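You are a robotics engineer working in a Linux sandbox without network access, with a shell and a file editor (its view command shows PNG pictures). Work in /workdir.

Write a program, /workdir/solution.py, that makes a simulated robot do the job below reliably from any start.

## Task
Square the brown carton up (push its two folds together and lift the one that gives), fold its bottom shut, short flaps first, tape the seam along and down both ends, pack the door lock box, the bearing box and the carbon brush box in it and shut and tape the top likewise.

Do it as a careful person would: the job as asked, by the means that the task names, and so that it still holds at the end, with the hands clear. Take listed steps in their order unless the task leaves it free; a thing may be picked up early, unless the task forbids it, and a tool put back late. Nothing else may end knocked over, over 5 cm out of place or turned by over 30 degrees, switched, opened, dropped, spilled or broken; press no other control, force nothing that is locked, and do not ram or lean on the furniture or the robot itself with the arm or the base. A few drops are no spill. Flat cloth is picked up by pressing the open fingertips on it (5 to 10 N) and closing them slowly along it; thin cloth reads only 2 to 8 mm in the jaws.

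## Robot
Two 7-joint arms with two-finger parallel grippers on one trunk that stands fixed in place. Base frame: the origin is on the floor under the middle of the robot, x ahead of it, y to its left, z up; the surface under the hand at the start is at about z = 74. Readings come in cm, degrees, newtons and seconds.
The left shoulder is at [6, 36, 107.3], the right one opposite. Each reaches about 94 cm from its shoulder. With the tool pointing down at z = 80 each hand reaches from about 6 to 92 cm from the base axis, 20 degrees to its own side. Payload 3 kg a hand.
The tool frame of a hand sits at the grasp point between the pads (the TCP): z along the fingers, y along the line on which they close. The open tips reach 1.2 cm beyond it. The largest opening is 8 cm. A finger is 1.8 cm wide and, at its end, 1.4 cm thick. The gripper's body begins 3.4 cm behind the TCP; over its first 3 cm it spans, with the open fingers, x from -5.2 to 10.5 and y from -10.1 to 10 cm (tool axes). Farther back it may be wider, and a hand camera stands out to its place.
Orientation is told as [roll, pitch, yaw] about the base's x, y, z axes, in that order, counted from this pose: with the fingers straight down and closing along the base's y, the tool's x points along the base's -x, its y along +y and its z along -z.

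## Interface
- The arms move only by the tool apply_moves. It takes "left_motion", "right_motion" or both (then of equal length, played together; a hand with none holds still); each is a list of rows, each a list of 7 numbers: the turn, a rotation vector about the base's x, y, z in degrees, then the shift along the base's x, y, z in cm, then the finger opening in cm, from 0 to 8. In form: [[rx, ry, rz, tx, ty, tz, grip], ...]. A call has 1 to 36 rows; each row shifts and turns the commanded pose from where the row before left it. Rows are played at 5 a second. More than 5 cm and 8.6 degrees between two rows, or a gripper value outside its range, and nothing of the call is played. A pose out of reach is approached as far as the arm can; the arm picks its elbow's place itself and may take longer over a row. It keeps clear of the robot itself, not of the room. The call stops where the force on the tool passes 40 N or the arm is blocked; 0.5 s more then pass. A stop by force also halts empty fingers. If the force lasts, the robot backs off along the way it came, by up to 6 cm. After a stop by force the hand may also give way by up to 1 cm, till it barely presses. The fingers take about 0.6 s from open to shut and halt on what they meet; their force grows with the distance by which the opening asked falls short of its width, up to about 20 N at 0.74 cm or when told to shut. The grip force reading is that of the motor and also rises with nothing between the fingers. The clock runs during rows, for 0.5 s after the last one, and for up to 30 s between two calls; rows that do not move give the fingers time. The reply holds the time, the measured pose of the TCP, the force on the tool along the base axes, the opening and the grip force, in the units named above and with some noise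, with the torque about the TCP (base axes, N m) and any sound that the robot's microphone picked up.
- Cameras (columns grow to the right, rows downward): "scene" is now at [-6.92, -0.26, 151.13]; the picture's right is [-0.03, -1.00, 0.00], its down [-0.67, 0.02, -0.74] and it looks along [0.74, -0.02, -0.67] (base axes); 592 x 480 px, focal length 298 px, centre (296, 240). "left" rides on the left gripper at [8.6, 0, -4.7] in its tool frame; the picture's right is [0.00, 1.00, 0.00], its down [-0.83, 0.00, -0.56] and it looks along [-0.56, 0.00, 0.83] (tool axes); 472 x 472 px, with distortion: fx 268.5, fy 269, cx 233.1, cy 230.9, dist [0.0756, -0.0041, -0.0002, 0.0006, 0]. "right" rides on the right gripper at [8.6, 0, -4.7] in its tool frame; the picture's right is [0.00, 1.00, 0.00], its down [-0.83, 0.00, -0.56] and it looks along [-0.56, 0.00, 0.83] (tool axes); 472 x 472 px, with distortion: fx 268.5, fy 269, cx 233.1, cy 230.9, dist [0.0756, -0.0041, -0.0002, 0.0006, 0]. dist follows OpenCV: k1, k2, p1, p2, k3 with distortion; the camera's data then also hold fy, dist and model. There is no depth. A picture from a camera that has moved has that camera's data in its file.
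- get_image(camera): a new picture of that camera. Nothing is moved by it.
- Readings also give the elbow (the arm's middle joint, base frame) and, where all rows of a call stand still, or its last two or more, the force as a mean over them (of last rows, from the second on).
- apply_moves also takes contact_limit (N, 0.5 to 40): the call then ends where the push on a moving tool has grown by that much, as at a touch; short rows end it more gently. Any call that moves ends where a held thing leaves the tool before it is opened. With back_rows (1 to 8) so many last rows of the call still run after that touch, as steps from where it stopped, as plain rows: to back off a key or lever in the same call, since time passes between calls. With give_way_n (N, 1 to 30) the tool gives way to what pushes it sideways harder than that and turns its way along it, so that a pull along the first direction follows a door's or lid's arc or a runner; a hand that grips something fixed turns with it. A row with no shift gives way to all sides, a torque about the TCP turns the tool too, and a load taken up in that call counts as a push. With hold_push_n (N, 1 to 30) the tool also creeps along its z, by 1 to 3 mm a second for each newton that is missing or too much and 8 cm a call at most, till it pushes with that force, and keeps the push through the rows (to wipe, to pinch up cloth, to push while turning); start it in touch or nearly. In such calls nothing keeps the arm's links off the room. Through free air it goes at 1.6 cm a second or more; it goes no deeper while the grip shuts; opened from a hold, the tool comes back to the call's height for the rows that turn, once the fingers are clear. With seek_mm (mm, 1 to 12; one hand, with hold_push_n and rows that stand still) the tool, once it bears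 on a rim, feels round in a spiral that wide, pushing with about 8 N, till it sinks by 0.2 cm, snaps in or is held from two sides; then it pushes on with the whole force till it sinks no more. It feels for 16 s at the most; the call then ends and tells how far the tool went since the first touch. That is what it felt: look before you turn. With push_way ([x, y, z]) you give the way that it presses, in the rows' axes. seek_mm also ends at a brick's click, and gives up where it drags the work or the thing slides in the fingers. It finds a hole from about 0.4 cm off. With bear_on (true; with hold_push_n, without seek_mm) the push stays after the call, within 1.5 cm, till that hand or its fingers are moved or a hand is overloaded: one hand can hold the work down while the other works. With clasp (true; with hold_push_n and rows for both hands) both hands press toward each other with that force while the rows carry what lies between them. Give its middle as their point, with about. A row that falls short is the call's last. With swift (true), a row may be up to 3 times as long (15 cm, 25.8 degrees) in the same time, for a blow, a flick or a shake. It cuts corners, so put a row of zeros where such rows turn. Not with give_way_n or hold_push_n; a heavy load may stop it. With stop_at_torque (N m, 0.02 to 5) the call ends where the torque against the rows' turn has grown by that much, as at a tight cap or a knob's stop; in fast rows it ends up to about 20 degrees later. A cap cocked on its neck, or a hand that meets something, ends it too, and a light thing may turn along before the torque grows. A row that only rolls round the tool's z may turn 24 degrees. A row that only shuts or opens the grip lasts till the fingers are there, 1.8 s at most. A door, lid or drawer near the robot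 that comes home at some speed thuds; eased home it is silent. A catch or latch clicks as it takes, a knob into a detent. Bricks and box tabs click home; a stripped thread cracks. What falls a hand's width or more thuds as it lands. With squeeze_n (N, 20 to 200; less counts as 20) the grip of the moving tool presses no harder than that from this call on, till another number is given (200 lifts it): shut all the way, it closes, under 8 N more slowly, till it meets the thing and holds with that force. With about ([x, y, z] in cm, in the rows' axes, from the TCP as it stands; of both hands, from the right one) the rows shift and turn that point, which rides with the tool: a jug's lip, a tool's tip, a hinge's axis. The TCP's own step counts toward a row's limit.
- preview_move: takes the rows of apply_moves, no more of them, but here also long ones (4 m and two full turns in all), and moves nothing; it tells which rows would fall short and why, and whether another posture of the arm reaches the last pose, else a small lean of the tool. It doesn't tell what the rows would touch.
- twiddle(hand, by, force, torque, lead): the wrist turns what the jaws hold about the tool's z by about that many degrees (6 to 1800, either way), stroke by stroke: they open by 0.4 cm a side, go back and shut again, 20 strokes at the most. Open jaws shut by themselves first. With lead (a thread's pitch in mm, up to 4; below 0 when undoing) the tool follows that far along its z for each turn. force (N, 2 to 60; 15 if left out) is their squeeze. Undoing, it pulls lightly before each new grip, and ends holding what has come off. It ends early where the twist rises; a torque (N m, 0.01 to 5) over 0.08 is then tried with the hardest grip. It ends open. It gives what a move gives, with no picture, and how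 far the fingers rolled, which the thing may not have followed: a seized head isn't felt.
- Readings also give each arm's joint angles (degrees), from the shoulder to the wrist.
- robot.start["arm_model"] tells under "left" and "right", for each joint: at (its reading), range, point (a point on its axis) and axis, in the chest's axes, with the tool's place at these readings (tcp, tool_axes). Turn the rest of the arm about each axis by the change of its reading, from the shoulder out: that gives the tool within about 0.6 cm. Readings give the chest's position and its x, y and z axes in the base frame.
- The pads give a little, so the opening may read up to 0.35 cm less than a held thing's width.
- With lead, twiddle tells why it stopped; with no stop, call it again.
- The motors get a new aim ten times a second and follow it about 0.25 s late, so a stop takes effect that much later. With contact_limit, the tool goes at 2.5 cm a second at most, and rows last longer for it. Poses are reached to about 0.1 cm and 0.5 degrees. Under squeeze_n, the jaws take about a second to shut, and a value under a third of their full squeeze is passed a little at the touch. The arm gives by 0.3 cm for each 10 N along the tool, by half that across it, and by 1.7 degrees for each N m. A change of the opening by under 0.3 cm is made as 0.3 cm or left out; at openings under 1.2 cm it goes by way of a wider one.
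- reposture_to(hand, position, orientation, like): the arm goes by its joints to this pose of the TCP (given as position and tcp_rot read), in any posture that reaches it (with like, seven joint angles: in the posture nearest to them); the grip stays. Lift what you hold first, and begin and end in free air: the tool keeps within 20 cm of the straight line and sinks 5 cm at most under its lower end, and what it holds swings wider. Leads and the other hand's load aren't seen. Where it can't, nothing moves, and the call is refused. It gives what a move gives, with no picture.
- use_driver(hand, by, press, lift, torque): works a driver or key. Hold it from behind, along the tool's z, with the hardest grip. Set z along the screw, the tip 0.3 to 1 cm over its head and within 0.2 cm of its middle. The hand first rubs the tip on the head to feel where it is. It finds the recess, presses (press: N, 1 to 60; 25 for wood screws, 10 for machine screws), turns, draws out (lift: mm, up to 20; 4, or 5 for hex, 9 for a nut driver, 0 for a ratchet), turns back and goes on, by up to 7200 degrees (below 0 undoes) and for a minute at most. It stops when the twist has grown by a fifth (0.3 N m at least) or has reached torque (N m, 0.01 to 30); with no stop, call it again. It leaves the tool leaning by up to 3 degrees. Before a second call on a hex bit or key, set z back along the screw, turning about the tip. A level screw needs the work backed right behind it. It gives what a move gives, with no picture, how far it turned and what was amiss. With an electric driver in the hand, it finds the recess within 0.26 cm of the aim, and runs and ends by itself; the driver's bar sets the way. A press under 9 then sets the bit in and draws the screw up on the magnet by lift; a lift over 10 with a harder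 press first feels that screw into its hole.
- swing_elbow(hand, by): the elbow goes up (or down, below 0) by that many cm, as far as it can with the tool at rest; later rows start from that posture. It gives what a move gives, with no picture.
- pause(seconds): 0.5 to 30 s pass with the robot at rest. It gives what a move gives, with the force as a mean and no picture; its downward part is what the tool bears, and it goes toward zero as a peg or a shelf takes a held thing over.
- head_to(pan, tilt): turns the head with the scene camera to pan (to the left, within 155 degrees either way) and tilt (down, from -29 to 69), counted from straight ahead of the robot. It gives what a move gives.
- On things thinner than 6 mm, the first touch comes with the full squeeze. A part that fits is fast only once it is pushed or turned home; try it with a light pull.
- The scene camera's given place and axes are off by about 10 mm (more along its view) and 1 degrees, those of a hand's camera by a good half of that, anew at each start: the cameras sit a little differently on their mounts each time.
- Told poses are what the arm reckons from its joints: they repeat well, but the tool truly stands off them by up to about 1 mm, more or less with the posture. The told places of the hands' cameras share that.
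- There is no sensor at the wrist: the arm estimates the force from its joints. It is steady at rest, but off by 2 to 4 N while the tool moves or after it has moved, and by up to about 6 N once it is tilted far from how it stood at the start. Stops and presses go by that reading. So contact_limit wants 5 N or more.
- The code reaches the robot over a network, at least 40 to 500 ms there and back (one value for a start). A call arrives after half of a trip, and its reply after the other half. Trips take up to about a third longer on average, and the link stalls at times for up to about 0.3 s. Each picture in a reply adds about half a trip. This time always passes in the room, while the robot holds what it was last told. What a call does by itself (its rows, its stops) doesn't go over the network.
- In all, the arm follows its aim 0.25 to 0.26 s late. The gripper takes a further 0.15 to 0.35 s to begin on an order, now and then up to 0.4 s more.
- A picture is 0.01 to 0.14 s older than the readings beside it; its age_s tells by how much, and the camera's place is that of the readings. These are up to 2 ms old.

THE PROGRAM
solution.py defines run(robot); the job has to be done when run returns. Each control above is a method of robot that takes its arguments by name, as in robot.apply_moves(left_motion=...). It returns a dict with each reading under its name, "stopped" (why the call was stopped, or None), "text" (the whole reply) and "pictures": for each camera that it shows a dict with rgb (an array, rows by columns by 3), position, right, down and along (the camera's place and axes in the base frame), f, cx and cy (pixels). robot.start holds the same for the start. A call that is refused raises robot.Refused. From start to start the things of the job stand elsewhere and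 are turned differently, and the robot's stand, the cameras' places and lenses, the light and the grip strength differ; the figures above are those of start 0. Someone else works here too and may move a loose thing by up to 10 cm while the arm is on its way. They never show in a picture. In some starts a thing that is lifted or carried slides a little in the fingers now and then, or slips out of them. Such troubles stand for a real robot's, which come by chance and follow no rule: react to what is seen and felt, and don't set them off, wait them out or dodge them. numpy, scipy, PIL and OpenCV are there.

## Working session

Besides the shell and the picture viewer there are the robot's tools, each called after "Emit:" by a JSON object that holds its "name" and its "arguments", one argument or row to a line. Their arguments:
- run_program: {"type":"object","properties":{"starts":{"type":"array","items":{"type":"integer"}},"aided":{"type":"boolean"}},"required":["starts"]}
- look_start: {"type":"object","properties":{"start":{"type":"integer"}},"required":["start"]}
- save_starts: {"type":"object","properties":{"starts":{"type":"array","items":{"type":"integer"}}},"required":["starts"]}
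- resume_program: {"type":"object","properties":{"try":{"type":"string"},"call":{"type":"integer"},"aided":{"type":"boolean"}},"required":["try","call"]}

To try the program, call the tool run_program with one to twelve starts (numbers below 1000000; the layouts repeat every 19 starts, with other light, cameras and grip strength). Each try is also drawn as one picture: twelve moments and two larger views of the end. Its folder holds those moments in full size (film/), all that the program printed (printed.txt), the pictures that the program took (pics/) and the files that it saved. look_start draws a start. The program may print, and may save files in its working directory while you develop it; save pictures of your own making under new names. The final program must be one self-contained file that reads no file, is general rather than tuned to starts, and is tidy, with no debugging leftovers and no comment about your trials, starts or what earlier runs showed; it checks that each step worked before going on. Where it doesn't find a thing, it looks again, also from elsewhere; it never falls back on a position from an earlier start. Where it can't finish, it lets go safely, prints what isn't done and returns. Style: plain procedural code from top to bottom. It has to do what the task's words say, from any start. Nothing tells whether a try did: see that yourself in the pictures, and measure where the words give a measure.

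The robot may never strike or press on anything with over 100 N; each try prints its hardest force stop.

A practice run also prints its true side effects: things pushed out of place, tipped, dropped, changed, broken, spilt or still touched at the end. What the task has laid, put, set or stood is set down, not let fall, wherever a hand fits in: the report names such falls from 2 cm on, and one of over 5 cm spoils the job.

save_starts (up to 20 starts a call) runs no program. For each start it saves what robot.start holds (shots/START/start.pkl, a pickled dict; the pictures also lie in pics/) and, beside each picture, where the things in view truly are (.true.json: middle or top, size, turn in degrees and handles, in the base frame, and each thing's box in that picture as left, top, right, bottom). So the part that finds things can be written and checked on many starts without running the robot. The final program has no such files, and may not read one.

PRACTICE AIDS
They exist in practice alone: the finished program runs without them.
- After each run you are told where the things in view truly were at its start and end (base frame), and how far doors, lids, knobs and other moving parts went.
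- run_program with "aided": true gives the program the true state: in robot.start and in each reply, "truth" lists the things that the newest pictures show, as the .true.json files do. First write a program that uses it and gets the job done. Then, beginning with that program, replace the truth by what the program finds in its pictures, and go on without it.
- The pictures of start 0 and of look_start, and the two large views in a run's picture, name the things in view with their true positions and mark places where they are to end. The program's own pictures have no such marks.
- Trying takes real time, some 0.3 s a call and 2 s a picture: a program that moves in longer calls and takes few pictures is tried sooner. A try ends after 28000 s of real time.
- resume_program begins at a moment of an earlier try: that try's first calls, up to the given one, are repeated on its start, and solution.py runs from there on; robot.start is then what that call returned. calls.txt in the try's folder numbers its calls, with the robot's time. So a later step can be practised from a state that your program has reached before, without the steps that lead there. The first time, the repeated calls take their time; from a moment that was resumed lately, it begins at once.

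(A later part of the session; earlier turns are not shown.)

View /workdir/runs/105_start211/film.png

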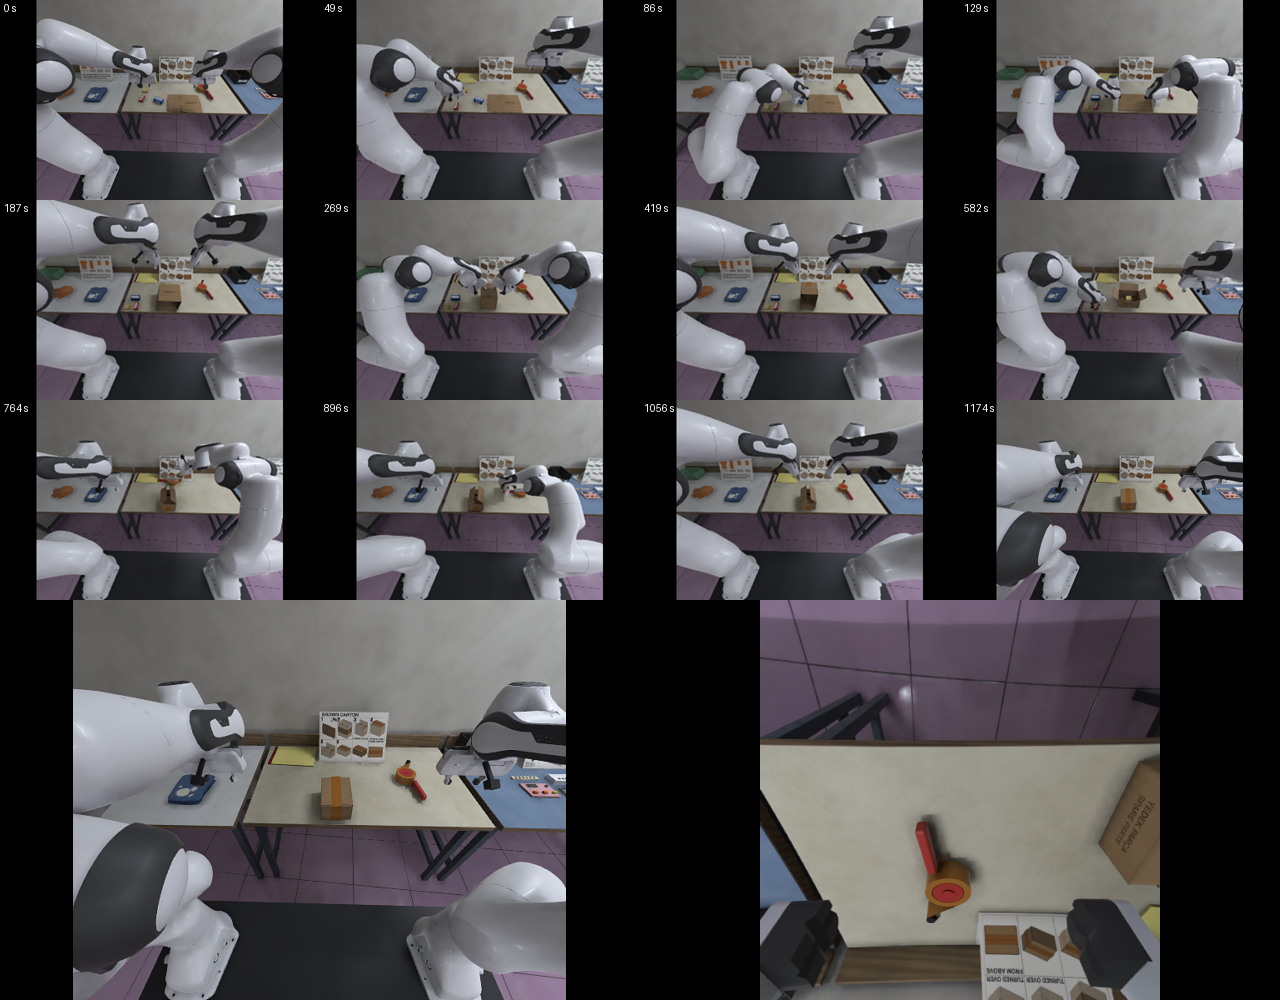

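```bash
sed -n 420,900p /workdir/solution.py
```

```text
def outline(view, faces):
    """Which edge points lie on the outline in a picture, its outward normals there and their shares of its length."""
    pixels = project(view, edge_points(faces))
    steps = np.gradient(pixels, axis=2).reshape(-1, 2)
    pixels, lengths = pixels.reshape(-1, 2), np.linalg.norm(steps, axis=1) + 1e-6
    normals = steps[:, ::-1] * [1, -1] / lengths[:, None]
    mask = cover(view, faces, 3)
    ahead, behind = (map_coordinates(mask, (3 * (pixels + way * normals)).T[::-1], order=0, mode='nearest')
                     for way in (1.2, -1.2))
    chosen = np.flatnonzero(ahead != behind)
    return chosen, (normals * (1.0 - 2 * ahead[:, None]))[chosen], lengths[chosen]


def search(views, colour, shape, guess, shift, spin):
    """The site on a grid around a guess at which a shape's outline has the colour inside it and not outside."""
    offsets = np.arange(-shift, shift + 0.1)
    shifts = np.array([[x, y, 0] for x in offsets for y in offsets])
    reaches = [0.7 * view['f'] / np.linalg.norm(guess[0] + Z * TABLE - view['position']) for view in views]
    likes = [cv2.GaussianBlur(likeness(view, colour), (0, 0), reach / 3) for view, reach in zip(views, reaches)]
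    step = np.degrees(1 / np.abs(shape[..., :2]).max())
    best = 0, guess
    for yaw in guess[1] + step * np.arange(-round(spin / step), round(spin / step) + 1):
        faces, scores = point_on((guess[0], yaw), shape), np.zeros(len(shifts))
        for view, like, reach in zip(views, likes, reaches):
            chosen, normals, lengths = outline(view, faces)
            if len(chosen):
                picks = np.searchsorted(np.cumsum(lengths), np.linspace(0.01, 0.99, 60) * lengths.sum())
                pixels = project(view, edge_points(faces).reshape(-1, 3)[chosen[picks]] + shifts[:, None])
                outward = reach * normals[picks]
                scores += np.nansum(sample(like, pixels - outward) - sample(like, pixels + outward), axis=1)
        if scores.max() > best[0]:
            best = scores.max(), (guess[0] + shifts[scores.argmax()], yaw)
    return best[1]


def fit_outlines(views, colours, faces_at, start, slack):
    """Adjust numbers, each by about its slack, until the things that they place match their outlines in the pictures.

    Gives the numbers and the share of the outlines that is borne out.
    """
    likes = [(thing, view, likeness(view, colour)) for thing, colour in enumerate(colours) for view in views]
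    fit = start = np.array(start, float)
    for reach in (9, 7, 5, 4, 3):
        things, marks, borne, whole = faces_at(fit), [], 0, 1e-6
        for thing, view, like in likes:
            chosen, normals, lengths = outline(view, things[thing])
            pixels = project(view, edge_points(things[thing]).reshape(-1, 3)[chosen])
            profiles = sample(like, pixels[:, None] + np.arange(-reach, reach + 1)[:, None] * normals[:, None])
            drops = profiles[:, 0] - profiles[:, -1]
            good = np.isfinite(profiles).all(axis=1) & (drops > 0.4)
            offsets = (profiles[good] - profiles[good, -1:]).sum(axis=1) / drops[good] - reach - 0.5
            marks.append((thing, view, chosen[good], normals[good], pixels[good] + offsets[:, None] * normals[good],
                          np.sqrt(lengths[good] / 10) * drops[good]))
            borne += lengths[good][np.abs(offsets) < 2].sum()
            whole += np.where(np.isfinite(drops), lengths, 0.5 * lengths).sum()

        def misses(trial):
            points = [edge_points(faces).reshape(-1, 3) for faces in faces_at(trial)]
            return np.concatenate([weights * ((project(view, points[thing][chosen]) - pixels) * normals).sum(axis=1)
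                                   for thing, view, chosen, normals, pixels, weights in marks] + [(trial - start) / slack])

        fit = least_squares(misses, fit, loss='soft_l1', f_scale=reach / 6, x_scale='jac', max_nfev=10).x
    return fit, borne / whole


def locate(views, colour, shape_of, guess, shift, spin, slack=()):
    """Find a thing within a shift and a spin of a guess. Its shape may give in further ways, each by about its slack.

    Gives its site and the share of its outline that is borne out.
    """
    site = search(views, colour, shape_of(*np.zeros(len(slack))), guess, shift, spin)
    fit, share = fit_outlines(views, [colour], lambda fit: [point_on(site_at(*fit[:3]), shape_of(*fit[3:]))],
                              [*site[0][:2], site[1], *np.zeros(len(slack))], [3, 3, 20, *slack])
    return site_at(*fit[:3]), share, fit[3:]


def calibrate(views, things):
    """Correct the cameras' mounts, so that all pictures agree on where things of known shape lie."""
    def faces_at(fit):
        state['mount'] = dict(zip(SIDE, fit[:12].reshape(2, 6)))
        return [point_on(site_at(*place), shape) for place, (_, shape, _) in zip(fit[12:].reshape(-1, 3), things)]

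    places = [[*site[0][:2], site[1]] for _, _, site in things]
    fit, _ = fit_outlines(views, [thing[0] for thing in things], faces_at, np.r_[np.zeros(12), np.ravel(places)],
                          [0.4] * 12 + [3, 3, 20] * len(things))
    faces_at(fit)


def table_edges(views):
    """The table's front and left edges."""
    xs, ys = np.arange(44, 90, 0.25), np.arange(-50, 64, 0.25)
    points = np.stack(np.broadcast_arrays(xs[:, None], ys, TABLE), -1)
    strays = np.array([np.linalg.norm(tint_at(view, points) - state['table tint'][view['hand']], axis=2) for view in views])
    hits, looks = (strays < 0.08).sum(axis=0), np.isfinite(strays).sum(axis=0) + 1e-6
    front = np.argmax(hits[:, ys < 20].sum(axis=1) > 0.35 * looks[:, ys < 20].sum(axis=1))
    off_table = (ys > 15) & (hits[front:].sum(axis=0) < 0.25 * looks[front:].sum(axis=0))
    return xs[front], min([ys[-1], *ys[off_table]])


# ---------------------------------------------------------------- finding things

def survey():
    """Look over the table from several sides, find all things and choose the spot to work on."""
    shapes = {'carton': flat_shape(), 'tape gun': gun_shape(), **{name: box_shape(size) for name, size in BOXES.items()}}
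    areas = {'carton': (SIDE, site_at(72, -15, 0), 18, 50), 'tape gun': (['right'], site_at(76, -55, 10), 20, 55),
             **{name: (['left'], site_at(73, 14, 0), 26, 90) for name in BOXES}}
    for wider in (0, 8, 16):
        views = []
        for heading, distance, lean in ((-55, 42, 15), (-15, 34, 25), (45, 42, 15), (-5, 52, 5)):
            aims = [[74, side * (25 + wider / 2) - 15, TABLE] for side in (1, -1)]
            travel(*[gaze(aim, heading, distance, lean) for aim in aims], height=98)
            views += [picture(hand) for hand in SIDE]
        state['mount'] = {hand: np.zeros(6) for hand in SIDE}
        state['table tint'] = {hand: table_tint([view for view in views if view['hand'] == hand]) for hand in SIDE}
        views_of = {name: [view for view in views if view['hand'] in area[0]][-4:] for name, area in areas.items()}
        sites = {name: search(views_of[name], name, shapes[name], middle, shift + wider, spin + 2 * wider)
                 for name, (_, middle, shift, spin) in areas.items()}
        sites = {name: locate(views_of[name], name, lambda: shapes[name], site, 0, 0)[0] for name, site in sites.items()}
        calibrate(views, [(name, shapes[name], site) for name, site in sites.items()])
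        fits = {name: [locate([view], name, lambda: shapes[name], site, 0, 0) for view in views_of[name]]
                for name, site in sites.items()}
        found = {name: max(fits[name], key=lambda fit: fit[1]) for name in sites}
        missing = [name for name, fit in found.items() if fit[1] < 0.6]
        if not missing:
            break
    else:
        raise Trouble('not found: ' + ', '.join(missing))
    elbows_up(*SIDE)
    state['edge'], state['left edge'] = table_edges(views)
    state['carton'], state['gun'] = found['carton'][0], found['tape gun'][0]
    state['on table'] = {name: (found[name][0], size) for name, size in BOXES.items()}
    state['on table']['carton'] = ((point_on(state['carton'], [0, -7, 0]), state['carton'][1]), (24.3, 34))
    beside_gun = point_on(state['gun'], [[7, 9.5, 0], [-12, 2, 0], [19, -2, 0]])[:, 1].max() + 33
    state['spot'] = site_at(np.clip(70, state['edge'] + 10, state['edge'] + 12.5),
                            max(beside_gun, min(-6, state['left edge'] - 44)), 0)


def on_table(points, margin):
    return points[:, 0].min() > state['edge'] + margin and points[:, 1].max() < state['left edge'] - margin


def fit_gun(views, shape, guess, shift):
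    """The handle looks alike from both ends, so a fit counts only if the hub shows too, though glare may pale it."""
    fits = []
    for half in (0, 180):
        site, share, _ = locate(views, 'tape gun', lambda: shape, (guess[0], guess[1] + half), shift, 90)
        hub = tint_at(views[0], point_on(site, shape[6:].mean(axis=1))) - state['table tint']['right']
        shows = ((hub[:, 0] > 0.15) & (hub[:, 1] < 0.15)).mean() > 0.75
        fits.append((site, share + 0.07 if shows else min(share, 0.5)))
    return max(fits, key=lambda fit: fit[1])


def find(hand, name, shapes, guess, distance, spin=90):
    """Look at a thing where it was last. If it is not seen there, look from farther off and from other sides.

    Gives its site and which of the shapes it has, the first being the likeliest.
    """
    for aside, farther in ((0, 0), (0, 6), (-30, 12), (30, 12), (0, 18), (0, 3)):
        middle = point_on(guess, shapes[0].mean(axis=(0, 1)))
        travel(**{hand: gaze_from_shoulder(hand, middle, distance + farther, aside)}, height=distance + 64)
        views = [picture(hand)]
        fits = [fit_gun(views, shape, guess, 13 + farther) if name == 'tape gun'
                else locate(views, name, lambda: shape, guess, 13 + farther, spin)[:2] for shape in shapes]
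        best = max(range(len(shapes)), key=lambda k: fits[k][1] + 0.06 * (k == 0))
        site, share = fits[best]
        if share > 0.68 and apart(site, guess) < 12:
            return site, best
        if share > 0.45:
            guess = site
    raise Trouble('the %s is not to be seen' % name)


def still_at(hand, name, shape, site, least=0.5):
    """A last look from where the hand hovers. A site that was doubted and then found again is trusted."""
    found, share, _ = locate([picture(hand)], name, lambda: shape, site, 0, 0)
    doubted = state.pop('doubted', BASE)
    if (share > least and apart(found, site) < 0.8) or apart(doubted, site) < 0.4:
        return True
    state['doubted'] = site
    return False


def find_box(name):
    """Its site and its size as it lies, on whichever face that is."""
    site, size = state['on table'][name]
    sizes = [(*sorted(np.delete(size, up), reverse=True), size[up]) for up in (2, 1, 0)]
    site, which = find('left', name, [box_shape(size) for size in sizes], site, 28)
    state['on table'][name] = site, sizes[which]
    return state['on table'][name]


def find_gun():
    """Its site and whether it lies with the hub up."""
    (place, yaw), which = find('right', 'tape gun', [gun_shape(True), gun_shape(False)], state['gun'], 34)
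    state['gun'] = place, wrap(yaw)
    return state['gun'], which == 0


def find_roll():
    """The site of the gun's roll of tape, and whether the gun stands on it. It is looked for all round the carton."""
    turns = turn_about(X, 90), turn_about(Y, -50), turn_about(Y, 20)
    for place in [state['gun'][0], *point_on(state['spot'], [[20, -16, 0], [12, -44, 0], [16, 10, 0]])]:
        views = []
        for aside in (-30, 30):
            travel(right=gaze_from_shoulder('right', place + Z * (TABLE + 3), 46, aside), height=98)
            views.append(picture('right'))
        fits = [locate(views, 'tape', lambda: roll_shape(turn), (place, 0.0), 24, 180) for turn in turns]
        best = max(range(len(fits)), key=lambda k: fits[k][1])
        site, share, _ = fits[best]
        if share > 0.3 and gap_to(site[0], state['carton'], (2 * LONG, 2 * SHORT)) > 1:
            state['gun'] = site
            return site, best > 0
    raise Trouble('the roll of tape is not to be seen')


def find_flat():
    state['carton'], _ = find('right', 'carton', [flat_shape()], state['carton'], 42, 40)
    return state['carton']


def find_carton(*forms, hands=SIDE, least=0.7):
    """Find the squared carton and tell which form it has: its rim, the leans of its short and long flaps, its turn."""
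    def fit(rim, short, long, turn):
        def shape_of(*gives):
            return carton_shape(rim, np.add([short, short, long, long], gives[:4]), turn, gives[4])

        site, share, gives = locate(views, 'carton', shape_of, state['carton'], 12, 15 + 3 * farther, (6, 6, 6, 6, 3))
        return share - max(0, np.abs(gives).max() - 12) / 50, site, gives[4]

    for heading, farther in ((55, 0), (40, 5), (70, 10)):
        middle = state['carton'][0] + Z * (max(forms[0][0], 84) - 4)
        travel(**{hand: gaze(middle, -heading * SIDE[hand], 45 + farther, 12) for hand in hands})
        elbows_up(*hands)
        views = state['views'] = [picture(hand) for hand in hands]
        (score, site, skew), form = max(((fit(*form), form) for form in forms), key=lambda pair: pair[0][0])
        if score > least:
            state.update(carton=site, form=form, skew=skew)
            return form
    raise Trouble('the carton is not seen in the shape that it should have')


def box_is_packed(name, site):
    view = picture('left')
    mouth = point_on(site, [[[a * SHORT, b * LONG, TOP_RIM] for a, b in ((1, 1), (1, -1), (-1, -1), (-1, 1))]])
    return (likeness(view, name) * cover(view, mouth))[:FINGER_ROW].sum() > 600


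def held_pixels(hand, name):
    """Where a held thing shows in front of the fingers. Of the gun's handle, the near part counts: it is dark, free of glare."""
    view = picture(hand)
    if name in BOXES:
        return likeness(dict(view, tint=view['tint'][:FINGER_ROW + 45, 100:-100]), name) > 0.5
    red = view['tint'][..., 0] - state['table tint'][hand][0] > 0.5
    return (red | (view['rgb'].max(axis=2) < 25))[:FINGER_ROW // 2]


def has_slid(hand, name):
    """Whether a held thing has moved in the hand's picture since the last look."""
    before = state['as gripped']
    now = state['as gripped'] = held_pixels(hand, name)
    return (now & before).sum() < (0.75 if name in BOXES else 0.9) * (now | before).sum()


def tape_holds(rim):
    """Whether the carton is shut, with tape on both sides of the seam all along and down the near end."""
    travel(right=gaze([-LONG, 0, rim - 3], 10, 24, 32), site=state['carton'], height=rim + 12)
    end_view = picture('right')
    find_carton((rim, 90, 90, ALONG), (rim, 88, 38, ALONG))
    site, views = state['carton'], state['views'] + [end_view]
    line = [[x, 0, rim + 0.2] for x in range(-9, 10, 2)] + [[-LONG - 0.2, 0, rim - depth] for depth in (1, 2, 3)]
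    on, beside = (point_on(site, [line + Y * y, line - Y * y]) for y in (0.9, 4.5))
    contrasts = np.nan_to_num([np.linalg.norm(tint_at(view, on) - tint_at(view, beside), axis=2) for view in views])
    return contrasts.max(axis=0).min() > 0.18


# ---------------------------------------------------------------- the boxes

def lift(hand, name, held, strict):
    """Lift a gripped thing a little and tell whether it is held, if strict just as it was gripped. If not, it is let go."""
    state['as gripped'] = held_pixels(hand, name)
    try:
        go(**{hand: [raised(held, 4.5)]}, step=1)
        if not (has_slid(hand, name) and strict):
            return True
        print('the %s slid in the fingers' % name)
        set_down(hand, held)
    except Slipped:
        print('the %s slipped from the fingers' % name)
        let_go(hand)
    return False


def box_grips(box, obstacles):
    """Upright grips on a box, the best first."""
    site, size = box
    grips = []
    for quarter in range(4):
        length, across = (size[0], size[1]) if quarter % 2 == 0 else (size[1], size[0])
        yaw = wrap(site[1] + 90 * quarter)
        if across > 6 or not -125 <= yaw <= 85:
            continue
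        for shift in (0, -0.2 * length, 0.2 * length):
            for opening in (min(8, across + 2.6), across + 1.2):
                point = point_on((site[0], yaw), [shift, 0, max(TABLE + 1.7, TABLE + size[2] - 1.2)])
                fingers = point_on((point, yaw), [[x, side * (opening / 2 + y), 0]
                                                  for x in (-0.9, 0.9) for y in (0, 1, 2) for side in (-1, 1)])
                room = min([1.0] + [gap_to(fingers, *other) for other in obstacles])
                cost = abs(yaw + 20) / 400 + abs(shift) / 8 - opening / 6 - room
                if stretch('left', point) <= REACH:
                    grips.append((cost, pose(point, upright(yaw), opening)))
    return [target for _, target in sorted(grips, key=lambda pair: pair[0])]


def end_grips(box, obstacles):
    """Leaning grips on one end of a long box; once the tool is upright, the other end hangs low."""
    site, size = box
    grips = []
    for opening in (size[1] + 2.4, size[1] + 1.4):
        for yaw in (wrap(site[1]), wrap(site[1] + 180)):
            point = point_on((site[0], yaw), [size[0] / 2 - 1.6, 0, TABLE + size[2] - 0.6])
            rotation = upright(yaw, -22)
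            fingers = point_on((point, yaw), [[x, side * (opening / 2 + y), 0]
                                              for x in (-1, 2) for y in (0, 2) for side in (-1, 1)])
            clear = all(gap_to(fingers, *other) > 0.2 for other in obstacles)
            if size[0] > 9 and clear and -135 <= yaw <= 96 and stretch('left', point - WRIST * rotation[:, 2]) <= REACH - 2:
                grips.append(pose(point, rotation, opening))
    return grips


def others(name):
    return [thing for other, thing in state['on table'].items() if other != name]


def slide(hand, press, site, goal):
    """Press the fingertips on a light thing at a pose on its site and slide it to another site."""
    go(**{hand: [raised(press, 1.0)]}, site=site, step=2)
    go(**{hand: [raised(press, -0.6)]}, site=site, step=0.2, contact_limit=6)
    press = raised(press, state[hand][0][2] - press[0][2])
    go(**{hand: [pose_on(between(site, goal, share), press) for share in np.linspace(0, 1, 9)]},
       step=1.2, turn=3, hold_push_n=7, push_way=[0, 0, -1])
    go(**{hand: [raised(state[hand], 5)]}, step=2)


def draw_box(name, heading, far):
    """Reach out to a box along a heading and draw it back that far, where there is room."""
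    def room(goal):
        corners = footprint((goal[0], site[1]), size)
        return on_table(corners, 1), min([2.0] + [gap_to(corners, *other) for other in others(name)])

    site, size = state['on table'][name]
    start = (site[0], heading)
    goal = max(((site[0] - rotz(heading + aside) @ X * far / cos(aside), heading) for aside in (0, -25, 25, -45, 45)), key=room)
    press = pose([0, 0, TABLE + size[2]], upright(0, 30), 1.0, (0.9, 0, 1.2))
    travel(left=raised(press, 4), site=goal, height=95)
    go(left=[raised(press, 4)], site=start, step=2)
    slide('left', press, start, goal)
    state['on table'][name] = ((goal[0], site[1]), size)


def take_box(name, *kinds):
    """Take a box by the first kind of grip that it offers, and lift it a little. Gives the grip."""
    for tries in range(10):
        site, size = find_box(name)
        grips = [target for grips_of in kinds for target in grips_of((site, size), others(name))]
        if 'carton' not in state['on table'] and gap_to(site[0], state['carton'], FLARED) < 9:
            wrists = {heading: site[0] - 11 * rotz(heading) @ X for heading in (-90, -75, -60)}
            heading = next((heading for heading in wrists if stretch('left', wrists[heading]) < REACH - 1), -45)
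            attempt(draw_box, name, heading, (state['carton'][0][1] + 28 - site[0][1]) / sin(-heading))
            find_carton(state['form'])
            travel(right=rest_pose('right'))
            continue
        if not grips:
            draw_box(name, bearing('left', site[0]), max(2, stretch('left', site[0]) - REACH + 3))
            continue
        target = grips[0]
        travel(left=raised(target, 8), height=88)
        if not still_at('left', name, box_shape(size), site):
            continue
        go(left=[raised(target, 3)])
        if go(left=[target], step=0.5, contact_limit=12):
            go(left=[raised(target, 8)])
            continue
        grip('left', 0)
        if min(abs(width('left') - side) for side in size[:2]) > 0.7:
            go(left=[target] * 3 + [raised(target, 8)])
        elif lift('left', name, opened(target, 0), tries < 4):
            return opened(target, 0)
    raise Trouble('the %s could not be gripped' % name)


def lost_box(name):
    """It is to be looked for under the hand."""
    print('the %s slipped from the fingers' % name)
    site, size = state['on table'][name]
    state['on table'][name] = (site_at(*state['left'][0][:2], site[1]), size)
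    let_go('left')


def out_of_the_way(site, size):
    corners = footprint(site, size)
    local = (corners - state['spot'][0]) @ rotz(state['spot'][1])
    return local[:, 1].min() >= 29 or local[:, 0].min() >= 23


def parking_site(name):
    """A free place near the table's front edge, beside the room that the hands need at the carton."""
    size = state['on table'][name][1]
    best = None
    for x in np.arange(-8, 24, 1.0):
        for y in np.arange(31, 48, 1.0):
            for yaw in (0, 90):
                site = (point_on(state['spot'], [x, y, 0]), state['spot'][1] + yaw)
                corners = footprint(site, size)
                if stretch('left', site[0]) > REACH - 2 or not out_of_the_way(site, size) or not on_table(corners, 1.5):
                    continue
                room = min([4.2] + [gap_to(corners, *other) for other in others(name)])
                cost = x + 0.2 * y + yaw / 90 - 20 * room - 30 * bool(end_grips((site, size), others(name)))
                if room > 0.8 and (best is None or cost < best[0]):
                    best = cost, site
    if best is None:
        raise Trouble('there is no room to put the %s aside' % name)
    return best[1]


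def put_aside(name):
    for _ in range(4):
        goal = parking_site(name)
        held = take_box(name, box_grips)
        site, size = state['on table'][name]
        swing = wrap(goal[1] - site[1] + yaw_of(held[1]) + 30, 180) - yaw_of(held[1]) - 30
        local = (held[0] - site[0], held[1], 0)
        way = [pose_on(between((site[0], 0), (goal[0], swing), share), local) for share in np.linspace(0, 1, 4)]
        try:
            go(left=[raised(point, 4.7) for point in way], step=3)
            if width('left') < 1:
                raise Slipped()
            set_down('left', raised(way[-1], -0.1))
            state['on table'][name] = (goal, size)
            return
        except Slipped:
            lost_box(name)
    raise Trouble('the %s could not be put aside' % name)


def make_room():
    names = sorted(BOXES, key=lambda name: -state['on table'][name][0][0][1])
    names.sort(key=lambda name: stretch('left', state['on table'][name][0][0]) > REACH - 0.5)
    for name in names:
        if not out_of_the_way(*state['on table'][name]):
            put_aside(name)
    travel(left=rest_pose('left'), height=95)


def lower_into_carton(name, held):
    """Set the held box on the pile in the middle, or beside it where the pile would get too high."""
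    site, size = state['on table'][name]
    by_its_end, hanging = held[1][2, 2] > -0.99, held[0][2] - TABLE
    ahead = 2.4 if by_its_end else 0.9 - (held[0] - site[0]) @ held[1][:, 0]
    # It is carried low until it is well away from the table's edges.
    go(left=[pose([state['edge'] + 13, state['carton'][0][1] + 31, held[0][2] + 4.7], held[1], 0)], step=3)
    for aside, lowest in ((0, 80.35 if by_its_end else 80.45), (5.4, 81.2), (-5.4, 81.2)):
        target = pose([ahead, aside, lowest], upright(), 0)
        travel(left=raised(target, 3.5 + hanging), site=state['carton'], height=(94 if by_its_end else 91.5) + hanging)
        if width('left') < 1:
            raise Slipped()
        go(left=[target], site=state['carton'], step=0.3, contact_limit=8)
        if by_its_end or state['left'][0][2] - hanging + size[2] < TOP_RIM:
            break
    let_go('left', 96.5 - state['left'][0][2])


def pack(name):
    for _ in range(4):
        held = take_box(name, end_grips, box_grips)
        try:
            lower_into_carton(name, held)
        except Slipped:
            lost_box(name)
            travel(left=pose([1, 0, 96.5], upright(), 8), site=state['carton'], height=97)
        if box_is_packed(name, state['carton']):
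            del state['on table'][name]
```

```bash
sed -n 900,1439p /workdir/solution.py
```

```text
            del state['on table'][name]
            return
    raise Trouble('the %s is not in the carton' % name)


# ---------------------------------------------------------------- squaring the carton up

def bring_flat_carton():
    """Slide the flat carton to the working spot. Its site lies under the middle of its lower wall."""
    middle = np.array([0, -7.0, 0])
    for _ in range(6):
        flat = find_flat()
        if np.abs(flat[0] - state['spot'][0]).max() < 2 and abs(flat[1] - state['spot'][1]) < 7:
            return flat
        start = (point_on(flat, middle), flat[1])
        goal = (point_on(state['spot'], middle), state['spot'][1])
        press = pose([-1, 0, TABLE + 1.0], upright(), 8, (0, 0, 1.2))
        travel(right=raised(press, 5), site=start, height=95)
        slide('right', press, start, goal)
        state['carton'] = state['spot']
    raise Trouble('the flat carton could not be brought into reach')


def open_flat_carton(flat):
    # Squeeze the two folds together; the right one gives and is led up along its arc.
    rotation = axes([0, -sin(4), -cos(4)], Y)

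    def squeeze(inward, fold, height):
        return (pose([0, 10 - inward, TABLE + 0.3], rotation, 0, (-0.9, 0, 1.2)),
                pose([0, -fold + inward, TABLE + height], rotation, 0, (0.9, 0, 1.2)))

    def arc(angle, inward):
        return squeeze(inward, 10 + 14 * cos(angle), 14 * sin(angle) - 0.3)

    wide = squeeze(-1.5, 24, 0.2)
    travel(raised(wide[0], 6), raised(wide[1], 6), flat, height=95)
    if not still_at('left', 'carton', flat_shape(), flat, 0.2):
        raise Trouble('the flat carton has moved')
    go_both([(raised(wide[0], 1.2), raised(wide[1], 1.2))], flat, step=1.2)
    go_both([wide, squeeze(0, 24, 0.2)], flat, step=0.12)
    go_both([squeeze(0.2 * i, 24, 0.2 + 0.15 * i) for i in range(1, 9) for _ in range(2)], flat)
    push = (state['reply']['left_wrist_force'][1] - state['reply']['right_wrist_force'][1]) / 2
    go_both([squeeze(1.6 + np.clip((31 - push) / 17, 0, 0.4), 24, 1.5)] * 2, flat)
    go_both([arc(*step) for step in ((10, 0.9), (15, 0.6), (20, 0.45), (30, 0.35), (40, 0.3), (50, 0.3))], flat, step=0.5)
    go(right=[arc(angle, 0)[1] for angle in (40, 30, 20)] + [squeeze(0, 26, 4)[1]], site=flat, step=1)
    go_both([squeeze(-2, 24, 4), (raised(squeeze(-3, 24, 4)[0], 14), raised(squeeze(-3, 24, 4)[1], 10))], flat)

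    # With the left hand as a stop, the right one rolls the walls on and past square, since they spring back.
    def stop(y, height=0.3):
        return pose([0, y, TABLE + height], axes([0, -cos(40), -sin(40)], Z), 0, (-0.9, 0, 1.2))

    def roll(angle, lift, back=0.0):
        fold = 10 + 14 * cos(angle) + BOARD * sin(angle)
        point = [0, -fold + 5.4 - back, TABLE + 0.7 + 14 * sin(angle) + lift]
        return pose(point, axes([0, sin(20), -cos(20)], -X), 4.5, (0, 2.25, 1.2))

    go([pose_on(BASE, (raised(stop(13), 14)[0], upright(), 0)), stop(13, 10)],
       [raised(roll(20, 0, 3), 10), raised(roll(20, 0, 3), 6)], flat)
    go([stop(12.3), stop(10.8)], [roll(20, 0.4, 2.5), roll(20, 0.2, 1.2)], flat, step=1)
    go(right=[roll(20, 0.2)] + [roll(angle, np.interp(angle, [60, 70, 80], [0.1, -0.1, -0.5])) for angle in range(30, 81, 10)]
       + [roll(83, -1.4)], site=flat, step=0.7)
    go(left=[stop(14, 3), stop(22, 22)], site=flat)
    go(right=[roll(90, -1.4), roll(100, -1.3)], site=flat, step=0.7)
    go(right=[roll(110, -1.0), roll(120, -0.7), roll(128, -0.5), roll(134, -0.5)], site=flat, step=0.7)
    go(right=[roll(angle, -0.3) for angle in (130, 120, 110, 100, 90)] + [roll(90, 3, 1.5), roll(90, 8, 3)], site=flat, step=0.9)


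# ---------------------------------------------------------------- turning the carton

def clasp(point, half, roll, shear=0.0):
    """Both hands on the walls that face sideways, that far from a point and rolled about the line between them."""
    up = turn_about(Y, roll) @ Z
    return [pose(point + side * half * (Y + sin(shear) * X), axes(-side * cos(25) * Y - sin(25) * up, up), 6, (0.9, 0, 1.2))
            for side in (1, -1)]


def tip_over(site, half, point, roll, ahead, beyond, height):
    """Take the carton between both hands at a point and tip it away from the robot by a quarter turn.

    It is set down that far ahead of the working spot, with the hands that far beyond its middle and at that height.
    """
    point, half = np.array(point, float), half + BOARD / 2
    goal = (point_on(state['spot'], X * (ahead + beyond)), state['spot'][1])
    tight = half - 0.5
    travel(*clasp(point + Z * 10, half + 3.5, roll), site)
    go_both([clasp(point, half + 2.5, roll), clasp(point, half + 0.8, roll)], site, step=2.5)
    go_both([clasp(point, tight, roll)], site, step=0.3)
    go_both([clasp(point * [1, 1, 0] + Z * 92, tight, roll)], site, step=1.5)
    go_both([[pose_on(between(site, goal, share), hand)
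              for hand in clasp(point * [1 - share, 1, 0] + Z * 92, tight, roll + 90 * share)]
             for share in np.linspace(0, 1, 19)[1:]], BASE, turn=5.5)
    state['carton'] = (point_on(state['spot'], X * ahead), state['spot'][1])
    go_both([clasp(Z * (height + 1), tight, roll + 90)], goal, step=1.5)
    go_both([clasp(Z * height, tight, roll + 90), clasp(Z * height, half + 0.8, roll + 90)], goal, step=0.4)
    go_both([clasp(Z * height, half + 2.5, roll + 90), clasp(Z * (height + 10), half + 3.5, roll + 90),
             clasp(Z * SAFE - X * 5, half + 7, -45)], goal)


def centre(site, rim, half=SHORT, shear=0.0):
    """Take the carton between both hands and slide it back to the working spot, shearing it by an angle on the way."""
    def at(share, gap, up=0.0):
        hands = clasp(Z * (rim - 3.5 + up), half + BOARD / 2 + gap, 0, share * shear)
        return [pose_on(between(site, state['spot'], share), hand) for hand in hands]

    travel(*at(0, 3.5, 10))
    go_both([at(0, 2.5), at(0, 0.8)], BASE, step=2.5)
    go_both([at(0, -0.5)], BASE, step=0.3)
    go_both([at(0.5, -0.5), at(1, -0.5), at(1, 0.8)], BASE, step=0.5, turn=2)
    go_both([at(1, 2.5), at(1, 3.5, 10)], BASE, step=1.5)
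    state['carton'] = state['spot']


def spin(site, half, rim, flare, spot):
    """Pinch the near flap and turn the carton on the table until that flap is on the right."""
    def pinch(opening, back=0.0, angle=0.4 * flare):
        along = turn_about(Y, 0.4 * flare) @ Z
        point = -X * half + Z * rim + turn_about(Y, angle) @ Z * 5.5
        return pose(point + along * back, axes(-along, -Y), opening)

    goal = (spot[0], spot[1] + 90)
    travel(rest_pose('left'), pose_on(site, pinch(5, 7, flare)))
    go(right=[pinch(5, 0, flare), pinch(5)], site=site, step=1.5)
    grip('right', 0)
    if width('right') < 0.1:
        go(right=[pinch(5)] * 3 + [pinch(5, 7)], site=site)
        raise Trouble('the flap was not caught')
    go(right=[raised(pose_on(between(site, goal, share), pinch(0)), 0.1) for share in np.linspace(0, 1, 19)[1:]], turn=5)
    go(right=[pinch(5)] * 3 + [pinch(5, 7)], site=goal)
    state['carton'] = spot


# ---------------------------------------------------------------- the flaps

def on_flaps(half, hinge, angle, radius, lean, up=0.0, gap=0.9):
    """Each hand with its inner finger at the flap on its side, which leans inward by angle."""
    poses = []
    for side in (1, -1):
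        out = Y * side
        along, face = Z * cos(angle) - out * sin(angle), out * cos(angle) + Z * sin(angle)
        point = out * half + Z * (hinge + up) + along * radius + face * gap
        poses.append(pose(point, axes(-Z * cos(lean) - out * sin(lean), -X), 8, (0, -side * 4.7, 0.5)))
    return poses


def raise_flaps(site, half, hinge):
    """Reach under the two flared flaps at the sides and bend them in until they spring back to upright."""
    def at(angle, radius=4.3, up=0.0):
        return clasp(Z * (hinge + radius * cos(angle) + up), half + 0.2 - radius * sin(angle), 0)

    travel(*at(-85, 9, 10), site)
    go_both([at(-85, 9), at(-75, 6)], site, step=2)
    go_both([at(angle) for angle in range(-65, 46, 10)], site, step=1)
    go_both([at(20), at(-10), at(-40, 6), at(-40, 6, 10)], site, step=1.5)


def fold_short_flaps(site, rim):
    """Fold them far into the carton, so that they spring back to level."""
    def at(angle, up=0.0):
        radius = np.interp(angle, [-50, 0, 90, 170], [6.5, 4, 3, 3.2])
        return on_flaps(LONG, rim - BOARD, angle, radius, np.interp(angle, [-50, 0, 100, 160], [35, 20, 20, 0]), up)

    travel(*at(-30, 8), site)
    go_both([at(-30)], site, step=2)
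    go_both([at(angle) for angle in range(-20, 171, 10)], site, step=1)
    go_both([at(angle) for angle in range(160, 70, -10)] + [at(60, 12)], site, step=1.5)


def fold_long_flaps(site, rim):
    """Crease them level; they spring back half way."""
    def at(angle, up=0.0):
        return on_flaps(SHORT, rim, angle, np.interp(angle, [-50, 0, 90], [6.5, 5, 3.5]), 35, up)

    travel(*at(-30, 9), site)
    go_both([at(-30)], site, step=2)
    go_both([at(angle) for angle in [*range(-20, 81, 10), 88]], site, step=1)
    go_both([at(60), at(30), at(0), at(0, 10)], site, step=1.5)


def bend_flaps_out(site, half, hinge):
    def at(angle, up=0.0, gap=-0.9):
        return on_flaps(half, hinge, angle, 4.8, 20, up, gap)

    travel(*at(12, 9, -1.2), site)
    go_both([at(12, 0, -1.2)], site, step=2)
    go_both([at(angle) for angle in range(0, -101, -10)], site, step=1.2)
    go_both([at(-80), at(-60), at(-40), at(-25), at(-25, 9)], site, step=1.5)


def straddle(rim, height):
    """The left hand over the near end of the seam, one fingertip on each long flap."""
    return pose([-6.5, 0, rim + 0.2 + height], upright(0, 40), 7, (0.9, 0, 1.2))


# ---------------------------------------------------------------- the tape

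def handle_end(gun, rotation, opening):
    return pose_on(gun, pose([-9.5, 0, TABLE + 2.1], rotation, opening))


def grip_gun(target):
    go(right=[raised(target, 3)])
    if not go(right=[target], step=0.5, contact_limit=12):
        grip('right', 0)
        wait(0.5)
        if 1.8 < width('right') < 2.7:
            return True
    let_go('right')
    return False


def drag_gun(gun, goal):
    """Slide the gun over the table by the end of its handle, turning it by a right angle at the most."""
    rotation = upright(0, GUN_LEAN - 1) if abs(gun[1]) < 50 else upright(0 if -100 < gun[1] < 150 else 180)
    goal = goal[0], gun[1] + np.clip(goal[1] - gun[1], -90, 90)
    end = handle_end(gun, rotation, 5)
    travel(right=raised(end, 9), height=92)
    if grip_gun(end):
        go(right=[handle_end(between(gun, goal, share), rotation, 0) for share in np.linspace(0, 1, 7)], step=0.8, turn=3)
        let_go('right')
        state['gun'] = goal


def make_way(point):
    """Press on the carton's flaps and slide it to the left, until the right hand has room to reach a point."""
    site, rim = state['carton'], state['form'][0]
    way = point - np.outer(np.arange(0, 21, 4), rotz(bearing('right', point)) @ X)
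    goals = [site] + [(site[0] + Y * y, site[1]) for y in np.arange(state['spot'][0][1] + 20 - site[0][1], 3, -3)[::-1]]
    goal = next((goal for goal in goals if gap_to(way, goal, (2 * LONG, 2 * SHORT)) > 13), goals[-1])
    if goal is not site:
        travel(right=rest_pose('right'))
        elbows_up('right', allowed=25)
        travel(left=straddle(rim, 9), site=site)
        slide('left', straddle(rim, 0), site, goal)
        state['carton'] = goal
        travel(left=rest_pose('left'))


def push_gun(roll, goal, standing=False):
    """Press on the gun's roll, with the hand's camera on top and clear of the gun, and slide it to a point."""
    make_way(roll)
    heading, far = bearing('right', roll), stretch('right', roll) - REACH
    point = [-np.clip(far - 12, 0, 2), 0, TABLE + 10.8] if standing else [-np.clip(far - 8, 0, 4), 0, TABLE + 5.8]
    press = pose(point, upright(180, -np.interp(far, [-4, 8], [10, 45])), 1.0, (-0.9, 0, 1.2))
    travel(right=raised(press, 6), site=(roll, heading), height=98)
    slide('right', press, (roll, heading), (goal, bearing('right', goal)))
    state['gun'] = (state['gun'][0] + goal - roll, state['gun'][1])


def tip_gun(roll, yaw, goal):
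    """Take a gun that stands on its roll by that roll, carry it to a point and tip it over there, hub up."""
    rotation = upright(wrap(yaw + 12, 180) - 12, 20)
    top = pose(roll + Z * (TABLE + 9.3), rotation, 8)
    tipped = pose(goal + Z * (TABLE + 9), turn_about(rotz(yaw) @ X, 40) @ rotation, 0)
    make_way(roll)
    travel(right=raised(top, 12), height=100)
    go(right=[top], step=0.5, contact_limit=12)
    grip('right', 0)
    if width('right') > 4:
        state['gun'] = goal, yaw
        go(right=[pose(point + Z * (TABLE + 11), rotation, 0) for point in (roll, goal)] + [raised(tipped, 1)], step=1.5, turn=4)
        go(right=[tipped], step=0.3, contact_limit=12)
    grip('right', 8)
    back_off()
    travel(right=rest_pose('right'))
    elbows_up('right', allowed=25)


def flip_gun(gun, goal):
    """Let a gun that lies hub down hang by its handle, swing it forward and lay it at a point with the hub up."""
    def lowered(angle):
        point = goal + [18.5 - 28 * cos(angle), 0, TABLE + 2.1 + 28 * sin(angle)]
        return pose(point, turn_about(Y, -angle) @ upright(last), 0)

    yaws = [(yaw_of(upright(gun[1] + half)), 180 - half) for half in (0, 180)]
    first, last = min(yaws, key=lambda pair: np.abs(np.subtract(pair, MID_YAW)).max())
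    end = handle_end(gun, upright(first - gun[1]), 6)
    travel(right=raised(end, 9), height=92)
    if grip_gun(end):
        state['gun'] = goal, 0.0
        top = at_height('right', pose([state['edge'] + 22, goal[1] + 4, TABLE], upright(), 0), TABLE + 33)[0]
        grip('right', 0, 22)
        go(right=[pose(top, upright(first), 0)], step=1.2)
        grip('right', 0)
        go(right=[pose(top, upright(yaw), 0) for yaw in np.linspace(first, last, 4)], turn=5)
        go(right=[raised(lowered(50), 9), lowered(50)], step=1.5, turn=4)
        go(right=[lowered(angle) for angle in range(40, -1, -10)], step=1, turn=3)
        let_go('right')
        travel(right=rest_pose('right'))
        elbows_up('right', allowed=25)


def take_gun():
    """Grip the gun just behind its roll and lift it a little. Gives the grip."""
    for tries in range(8):
        gun, hub_up = find_gun()
        target = pose_on(gun, pose([0, 0, TABLE + 1.9], upright(0, GUN_LEAN - 1), 5))
        wrist = target[0] - WRIST * target[1][:, 2]
        far = stretch('right', wrist) - (REACH - 1)
        if not hub_up:
            raise Trouble('the tape gun lies upside down')
        if far > 0:
            state.setdefault('gun home', gun)
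            drag_gun(gun, (gun[0] - unit([wrist[0] - 6, wrist[1] + 36, 0]) * (far + 2), gun[1]))
            continue
        travel(right=raised(target, 9), height=92)
        if still_at('right', 'tape gun', gun_shape(), gun) and grip_gun(target):
            state.setdefault('gun home', gun)
            if lift('right', 'tape gun', opened(target, 0), tries < 5):
                return opened(target, 0)
    raise Trouble('the tape gun could not be gripped')


def return_gun():
    """Bring the gun back to its place, however it lies."""
    home = state.setdefault('gun home', state['gun'])
    clearing = np.array([max(72, state['edge'] + 12.7), -49, 0])
    for _ in range(16):
        try:
            gun, hub_up = find_gun()
        except Trouble as trouble:
            print(trouble)
            (roll, yaw), standing = find_roll()
            if standing and stretch('right', roll) < REACH + 2:
                attempt(tip_gun, roll, yaw, clearing)
            else:
                attempt(push_gun, roll, clearing, standing)
            continue
        end = handle_end(gun, upright(), 0)[0]
        if hub_up and apart(gun, home) < 2 and abs(gun[1] - home[1]) < 10:
            return
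        elbows_up('right', allowed=25)
        if stretch('right', end) > REACH + 1.5 or end[1] > state['carton'][0][1] - 19:
            roll = point_on(gun, [HUB[0], HUB[1] if hub_up else -1, 0])
            attempt(push_gun, roll, clearing + roll - gun[0])
        elif hub_up:
            attempt(drag_gun, gun, home)
        else:
            attempt(flip_gun, gun, home[0])
    raise Trouble('the tape gun is not back in its place')


def tape_seam(site, rim, pressing):
    """Lay one strip up the far end, along the seam and down the near end, and cut it."""
    def at(x, z, slope, y=0.0, yaw=0.0):
        point, rotation, _ = pose([x, y, rim + 0.2 + z], rotz(yaw) @ axes(Y, [-cos(slope), 0, sin(slope)]), 0, roller)
        return point, rotation @ upright().T @ upright(0, GUN_LEAN), 0

    def beside(height, y=5.8):
        return pose([-1, y, rim + 0.2 + height], axes([0, -cos(42), -sin(42)], Y), 8, (0.9, 0, 1.2))

    # The hand comes and goes turned a little, which keeps its wrist neither too far from the shoulder nor too near.
    roller, coming, going = ROLLER.copy(), np.clip(2 * (68 - site[0][0]) - site[1], -10, 0), 8 - site[1]
    go(left=[pressing], step=0.6)
    go(right=[at(6, 6, 60, -25)], site=site)
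    go(right=[at(12, 4, 80, -12, coming), at(12.5, 3.5, 84, 0, coming)], site=site, step=3)
    if has_slid('right', 'tape gun'):
        raise Trouble('the tape gun slid in the fingers')
    for depth in (10.2, 9.5):
        go(right=[at(12.5, -4.8, 86, 0, coming)], site=site, step=2.5)
        go(right=[at(depth, -4.8, 86), at(depth, -3.3, 86)], site=site, step=0.5)
        if 'rip' in state['heard']:
            break
    else:
        raise Trouble('the tape did not stick')
    go(right=[at(depth - 0.3, -1.2, 83), at(10.3, 0.3, 80), at(10.3, 2.4, 78), at(9.8, 2.4, 78)], site=site, step=0.5, turn=2)
    go(right=[at(9.8, -1.5, 78)], site=site, step=0.15, contact_limit=7)
    above = state['right'][0][2] - at(9.8, 0, 78)[0][2]
    roller[0] -= np.clip(above, 0.9, 1.6) - 0.95
    go(left=[pressing], step=0.6)
    go(right=[at(9.8, 0.5, 78), at(7, 0.5, 70), at(3, 0.5, 65)], site=site, step=0.5, turn=2)

    go(left=[straddle(rim, 2), pose([-14, 4, rim + 4], upright(0, 32), 7), pose([-15, 17, rim + 7], upright(-20, 12), 8),
             pose([-6, 22, rim + 9], upright(-75, 25), 8), beside(6, 11), beside(2)], site=site)
    go(left=[beside(-1.0)], site=site, step=0.5)
    go(right=[at(0, 0.5, 60), at(-6, 0.5, 54), at(-10.3, 0.5, 48), at(-11.5, 0.4, 44), at(-12.4, -0.2, 34), at(-12.4, -1.6, 22)],
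       site=site, step=0.7, turn=3)
    for depth, slope in ((-10.7, 14), (-10.2, 7)):
        go(right=[at(depth, -1.6, slope)], site=site, step=0.5, turn=3)
        if 'rip' in state['heard']:
            break
    go(right=[at(depth + 0.3, -4.5, slope)], site=site, step=0.5)
    go(right=[at(-10.7, -4.5, slope) for slope in range(16, 41, 3)], site=site)
    for slope in range(43, 68, 3):
        go(right=[at(-10.7, -4.5, slope)], site=site)
        if 'snap' in state['heard']:
            break
    go(right=[at(-15, -4.5, 45, 0, going)], site=site, step=1)
    go(right=[at(-15, 3, 45, -22, going)], site=site)
    go(left=[beside(3), beside(10, 14)], site=site)


def hold_shut(rim):
    """Press both long flaps level with the left hand. Gives the carton's site."""
    for _ in range(4):
        if apart(state['carton'], state['spot']) > 2 or abs(state['carton'][1]) > 6:
            reshape(state['form'], centre, rim)
        site = state['carton']
        travel(left=straddle(rim, 9), site=site)
        go(left=[straddle(rim, -1.0)], site=site, step=0.6)
        try:
            find_carton((rim, 90, 90, ALONG), hands=['right'], least=0.5)
            if apart(state['carton'], site) < 1:
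                return state['carton']
        except Trouble as trouble:
            print(trouble)
        go(left=[straddle(rim, 9)], site=site)
        find_carton((rim, 88, 38, ALONG), (rim, 90, 90, ALONG))
    raise Trouble('the flaps could not be held shut')


def use_gun(rim):
    """Hold the flaps shut, fetch the gun, tape the seam and set the gun down again."""
    site = hold_shut(rim)
    pressing = state['left']
    held = take_gun()
    drawn_back = pose([min(held[0][0], site[0][0] + 2), held[0][1], TABLE + 9], held[1], 0)
    try:
        go(right=[drawn_back], step=2.5)
        tape_seam(site, rim, pressing)
    except Slipped:
        state['gun'] = site_at(max(state['right'][0][0], site[0][0]), state['right'][0][1], 0)
        raise
    except Trouble as trouble:
        print(trouble)
        point, rotation, _ = raised(state['right'], 10)
        rotation = rotz(np.clip(site[0][0] - point[0], -8, 8)) @ rotation
        go(right=[(point, rotation, 0), (point - 22 * Y, rotation, 0)], step=2)
        go(left=[raised(state['left'], 10)])
        travel(left=rest_pose('left'))
    go(right=[drawn_back, raised(held, 4.5)], step=3)
    set_down('right', held)


def tape_shut(rim):
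    for _ in range(5):
        if not attempt(use_gun, rim):
            travel(left=rest_pose('left'))
            return_gun()
        if tape_holds(rim):
            return
    raise Trouble('the tape does not hold')


# ---------------------------------------------------------------- the job

def reshape(form, action, *arguments):
    """Work on the carton until it is seen to have a new form."""
    for _ in range(3):
        attempt(action, state['carton'], *arguments)
        if find_carton(form, state['form']) is form:
            return
    raise Trouble('the carton does not take the shape that it should')


def square_up():
    for _ in range(4):
        flat = bring_flat_carton()
        try:
            open_flat_carton(flat)
            find_carton((BOTTOM_RIM, 0, 0, turn_about(Y, -90) @ ACROSS))
            del state['on table']['carton']
            return
        except Trouble as trouble:
            print(trouble)
            back_off()
    raise Trouble('the carton could not be squared up')


def stand_up():
    reshape((BOTTOM_RIM, 0, 0, ACROSS), tip_over, LONG, [0, 0, 84], -50, 0, 2.6, 86.15)


def shut_short_flaps(rim, flare):
    """They catch on the long walls if the carton has crept out of square, as it may until its bottom is taped."""
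    for tries in range(4):
        if rim == BOTTOM_RIM and (tries or state['skew'] < -1.5):
            reshape(state['form'], centre, rim, LONG, 4 - state['skew'])
        went_down = attempt(fold_short_flaps, state['carton'], rim)
        folded = (rim, 88, flare, ACROSS)
        if find_carton(folded, state['form']) is folded and went_down:
            return
    raise Trouble('the short flaps do not go down')


def fold_shut(rim, flare):
    if flare:
        reshape((rim, 8, flare, ACROSS), raise_flaps, LONG, rim - BOARD)
    shut_short_flaps(rim, flare)
    reshape((rim, 88, flare, ALONG), spin, SHORT, rim, flare, state['spot'])
    if flare:
        reshape((rim, 88, 0, ALONG), raise_flaps, SHORT, rim)
    reshape((rim, 88, 38, ALONG), fold_long_flaps, rim)


def turn_over():
    reshape((TOP_RIM, 0, 0, turn_about(Y, -90)), tip_over, SHORT, [0, 0, 86.1], -60, 2, 0, 84.3)
    reshape((TOP_RIM, 0, 0, ALONG), tip_over, SHORT, [-1, 0, 85.6], -70, 0, 1.3, 80.3)


def open_out():
    near = X * (state['edge'] + 9 - state['spot'][0][0])
    spots = [(state['spot'][0] + shift, 0.0) for shift in [*np.linspace(0 * X, near, 4), *np.linspace(near + Y, near + 6 * Y, 6)]]
    spot = next((spot for spot in spots if stretch('left', spot[0] + 2.4 * X) <= REACH), spots[-1])
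    reshape((TOP_RIM, 0, FLARE, ALONG), bend_flaps_out, SHORT, TOP_RIM)
    reshape((TOP_RIM, 0, FLARE, ACROSS), spin, LONG, TOP_RIM - BOARD, 0, spot)
    reshape((TOP_RIM, FLARE, FLARE, ACROSS), bend_flaps_out, LONG, TOP_RIM - BOARD)


def pack_boxes():
    travel(right=rest_pose('right'))
    for name in BOXES:
        pack(name)
    find_carton(state['form'])


STEPS = (('look over the table', survey, ()),
         ('make room', make_room, ()),
         ('square the carton up', square_up, ()),
         ('stand it bottom up', stand_up, ()),
         ('fold the bottom shut', fold_shut, (BOTTOM_RIM, 0)),
         ('tape the bottom', tape_shut, (BOTTOM_RIM,)),
         ('turn the carton over', turn_over, ()),
         ('bend the top flaps out', open_out, ()),
         ('pack the boxes', pack_boxes, ()),
         ('fold the top shut', fold_shut, (TOP_RIM, FLARE)),
         ('tape the top', tape_shut, (TOP_RIM,)),
         ('put the gun back', return_gun, ()))


def run(robot):
    state.update(robot=robot, reply=robot.start, left=(None, None, 8), right=(None, None, 8))
    state.update(left=measured('left'), right=measured('right'))
    for number, (_, step, arguments) in enumerate(STEPS):
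        try:
            step(*arguments)
        except (Trouble, robot.Refused) as trouble:
            print('Stopped: %s. Not done: %s.' % (trouble, ', '.join(name for name, _, _ in STEPS[number:])))
            back_off()
            return
    travel(rest_pose('left'), rest_pose('right'))
```

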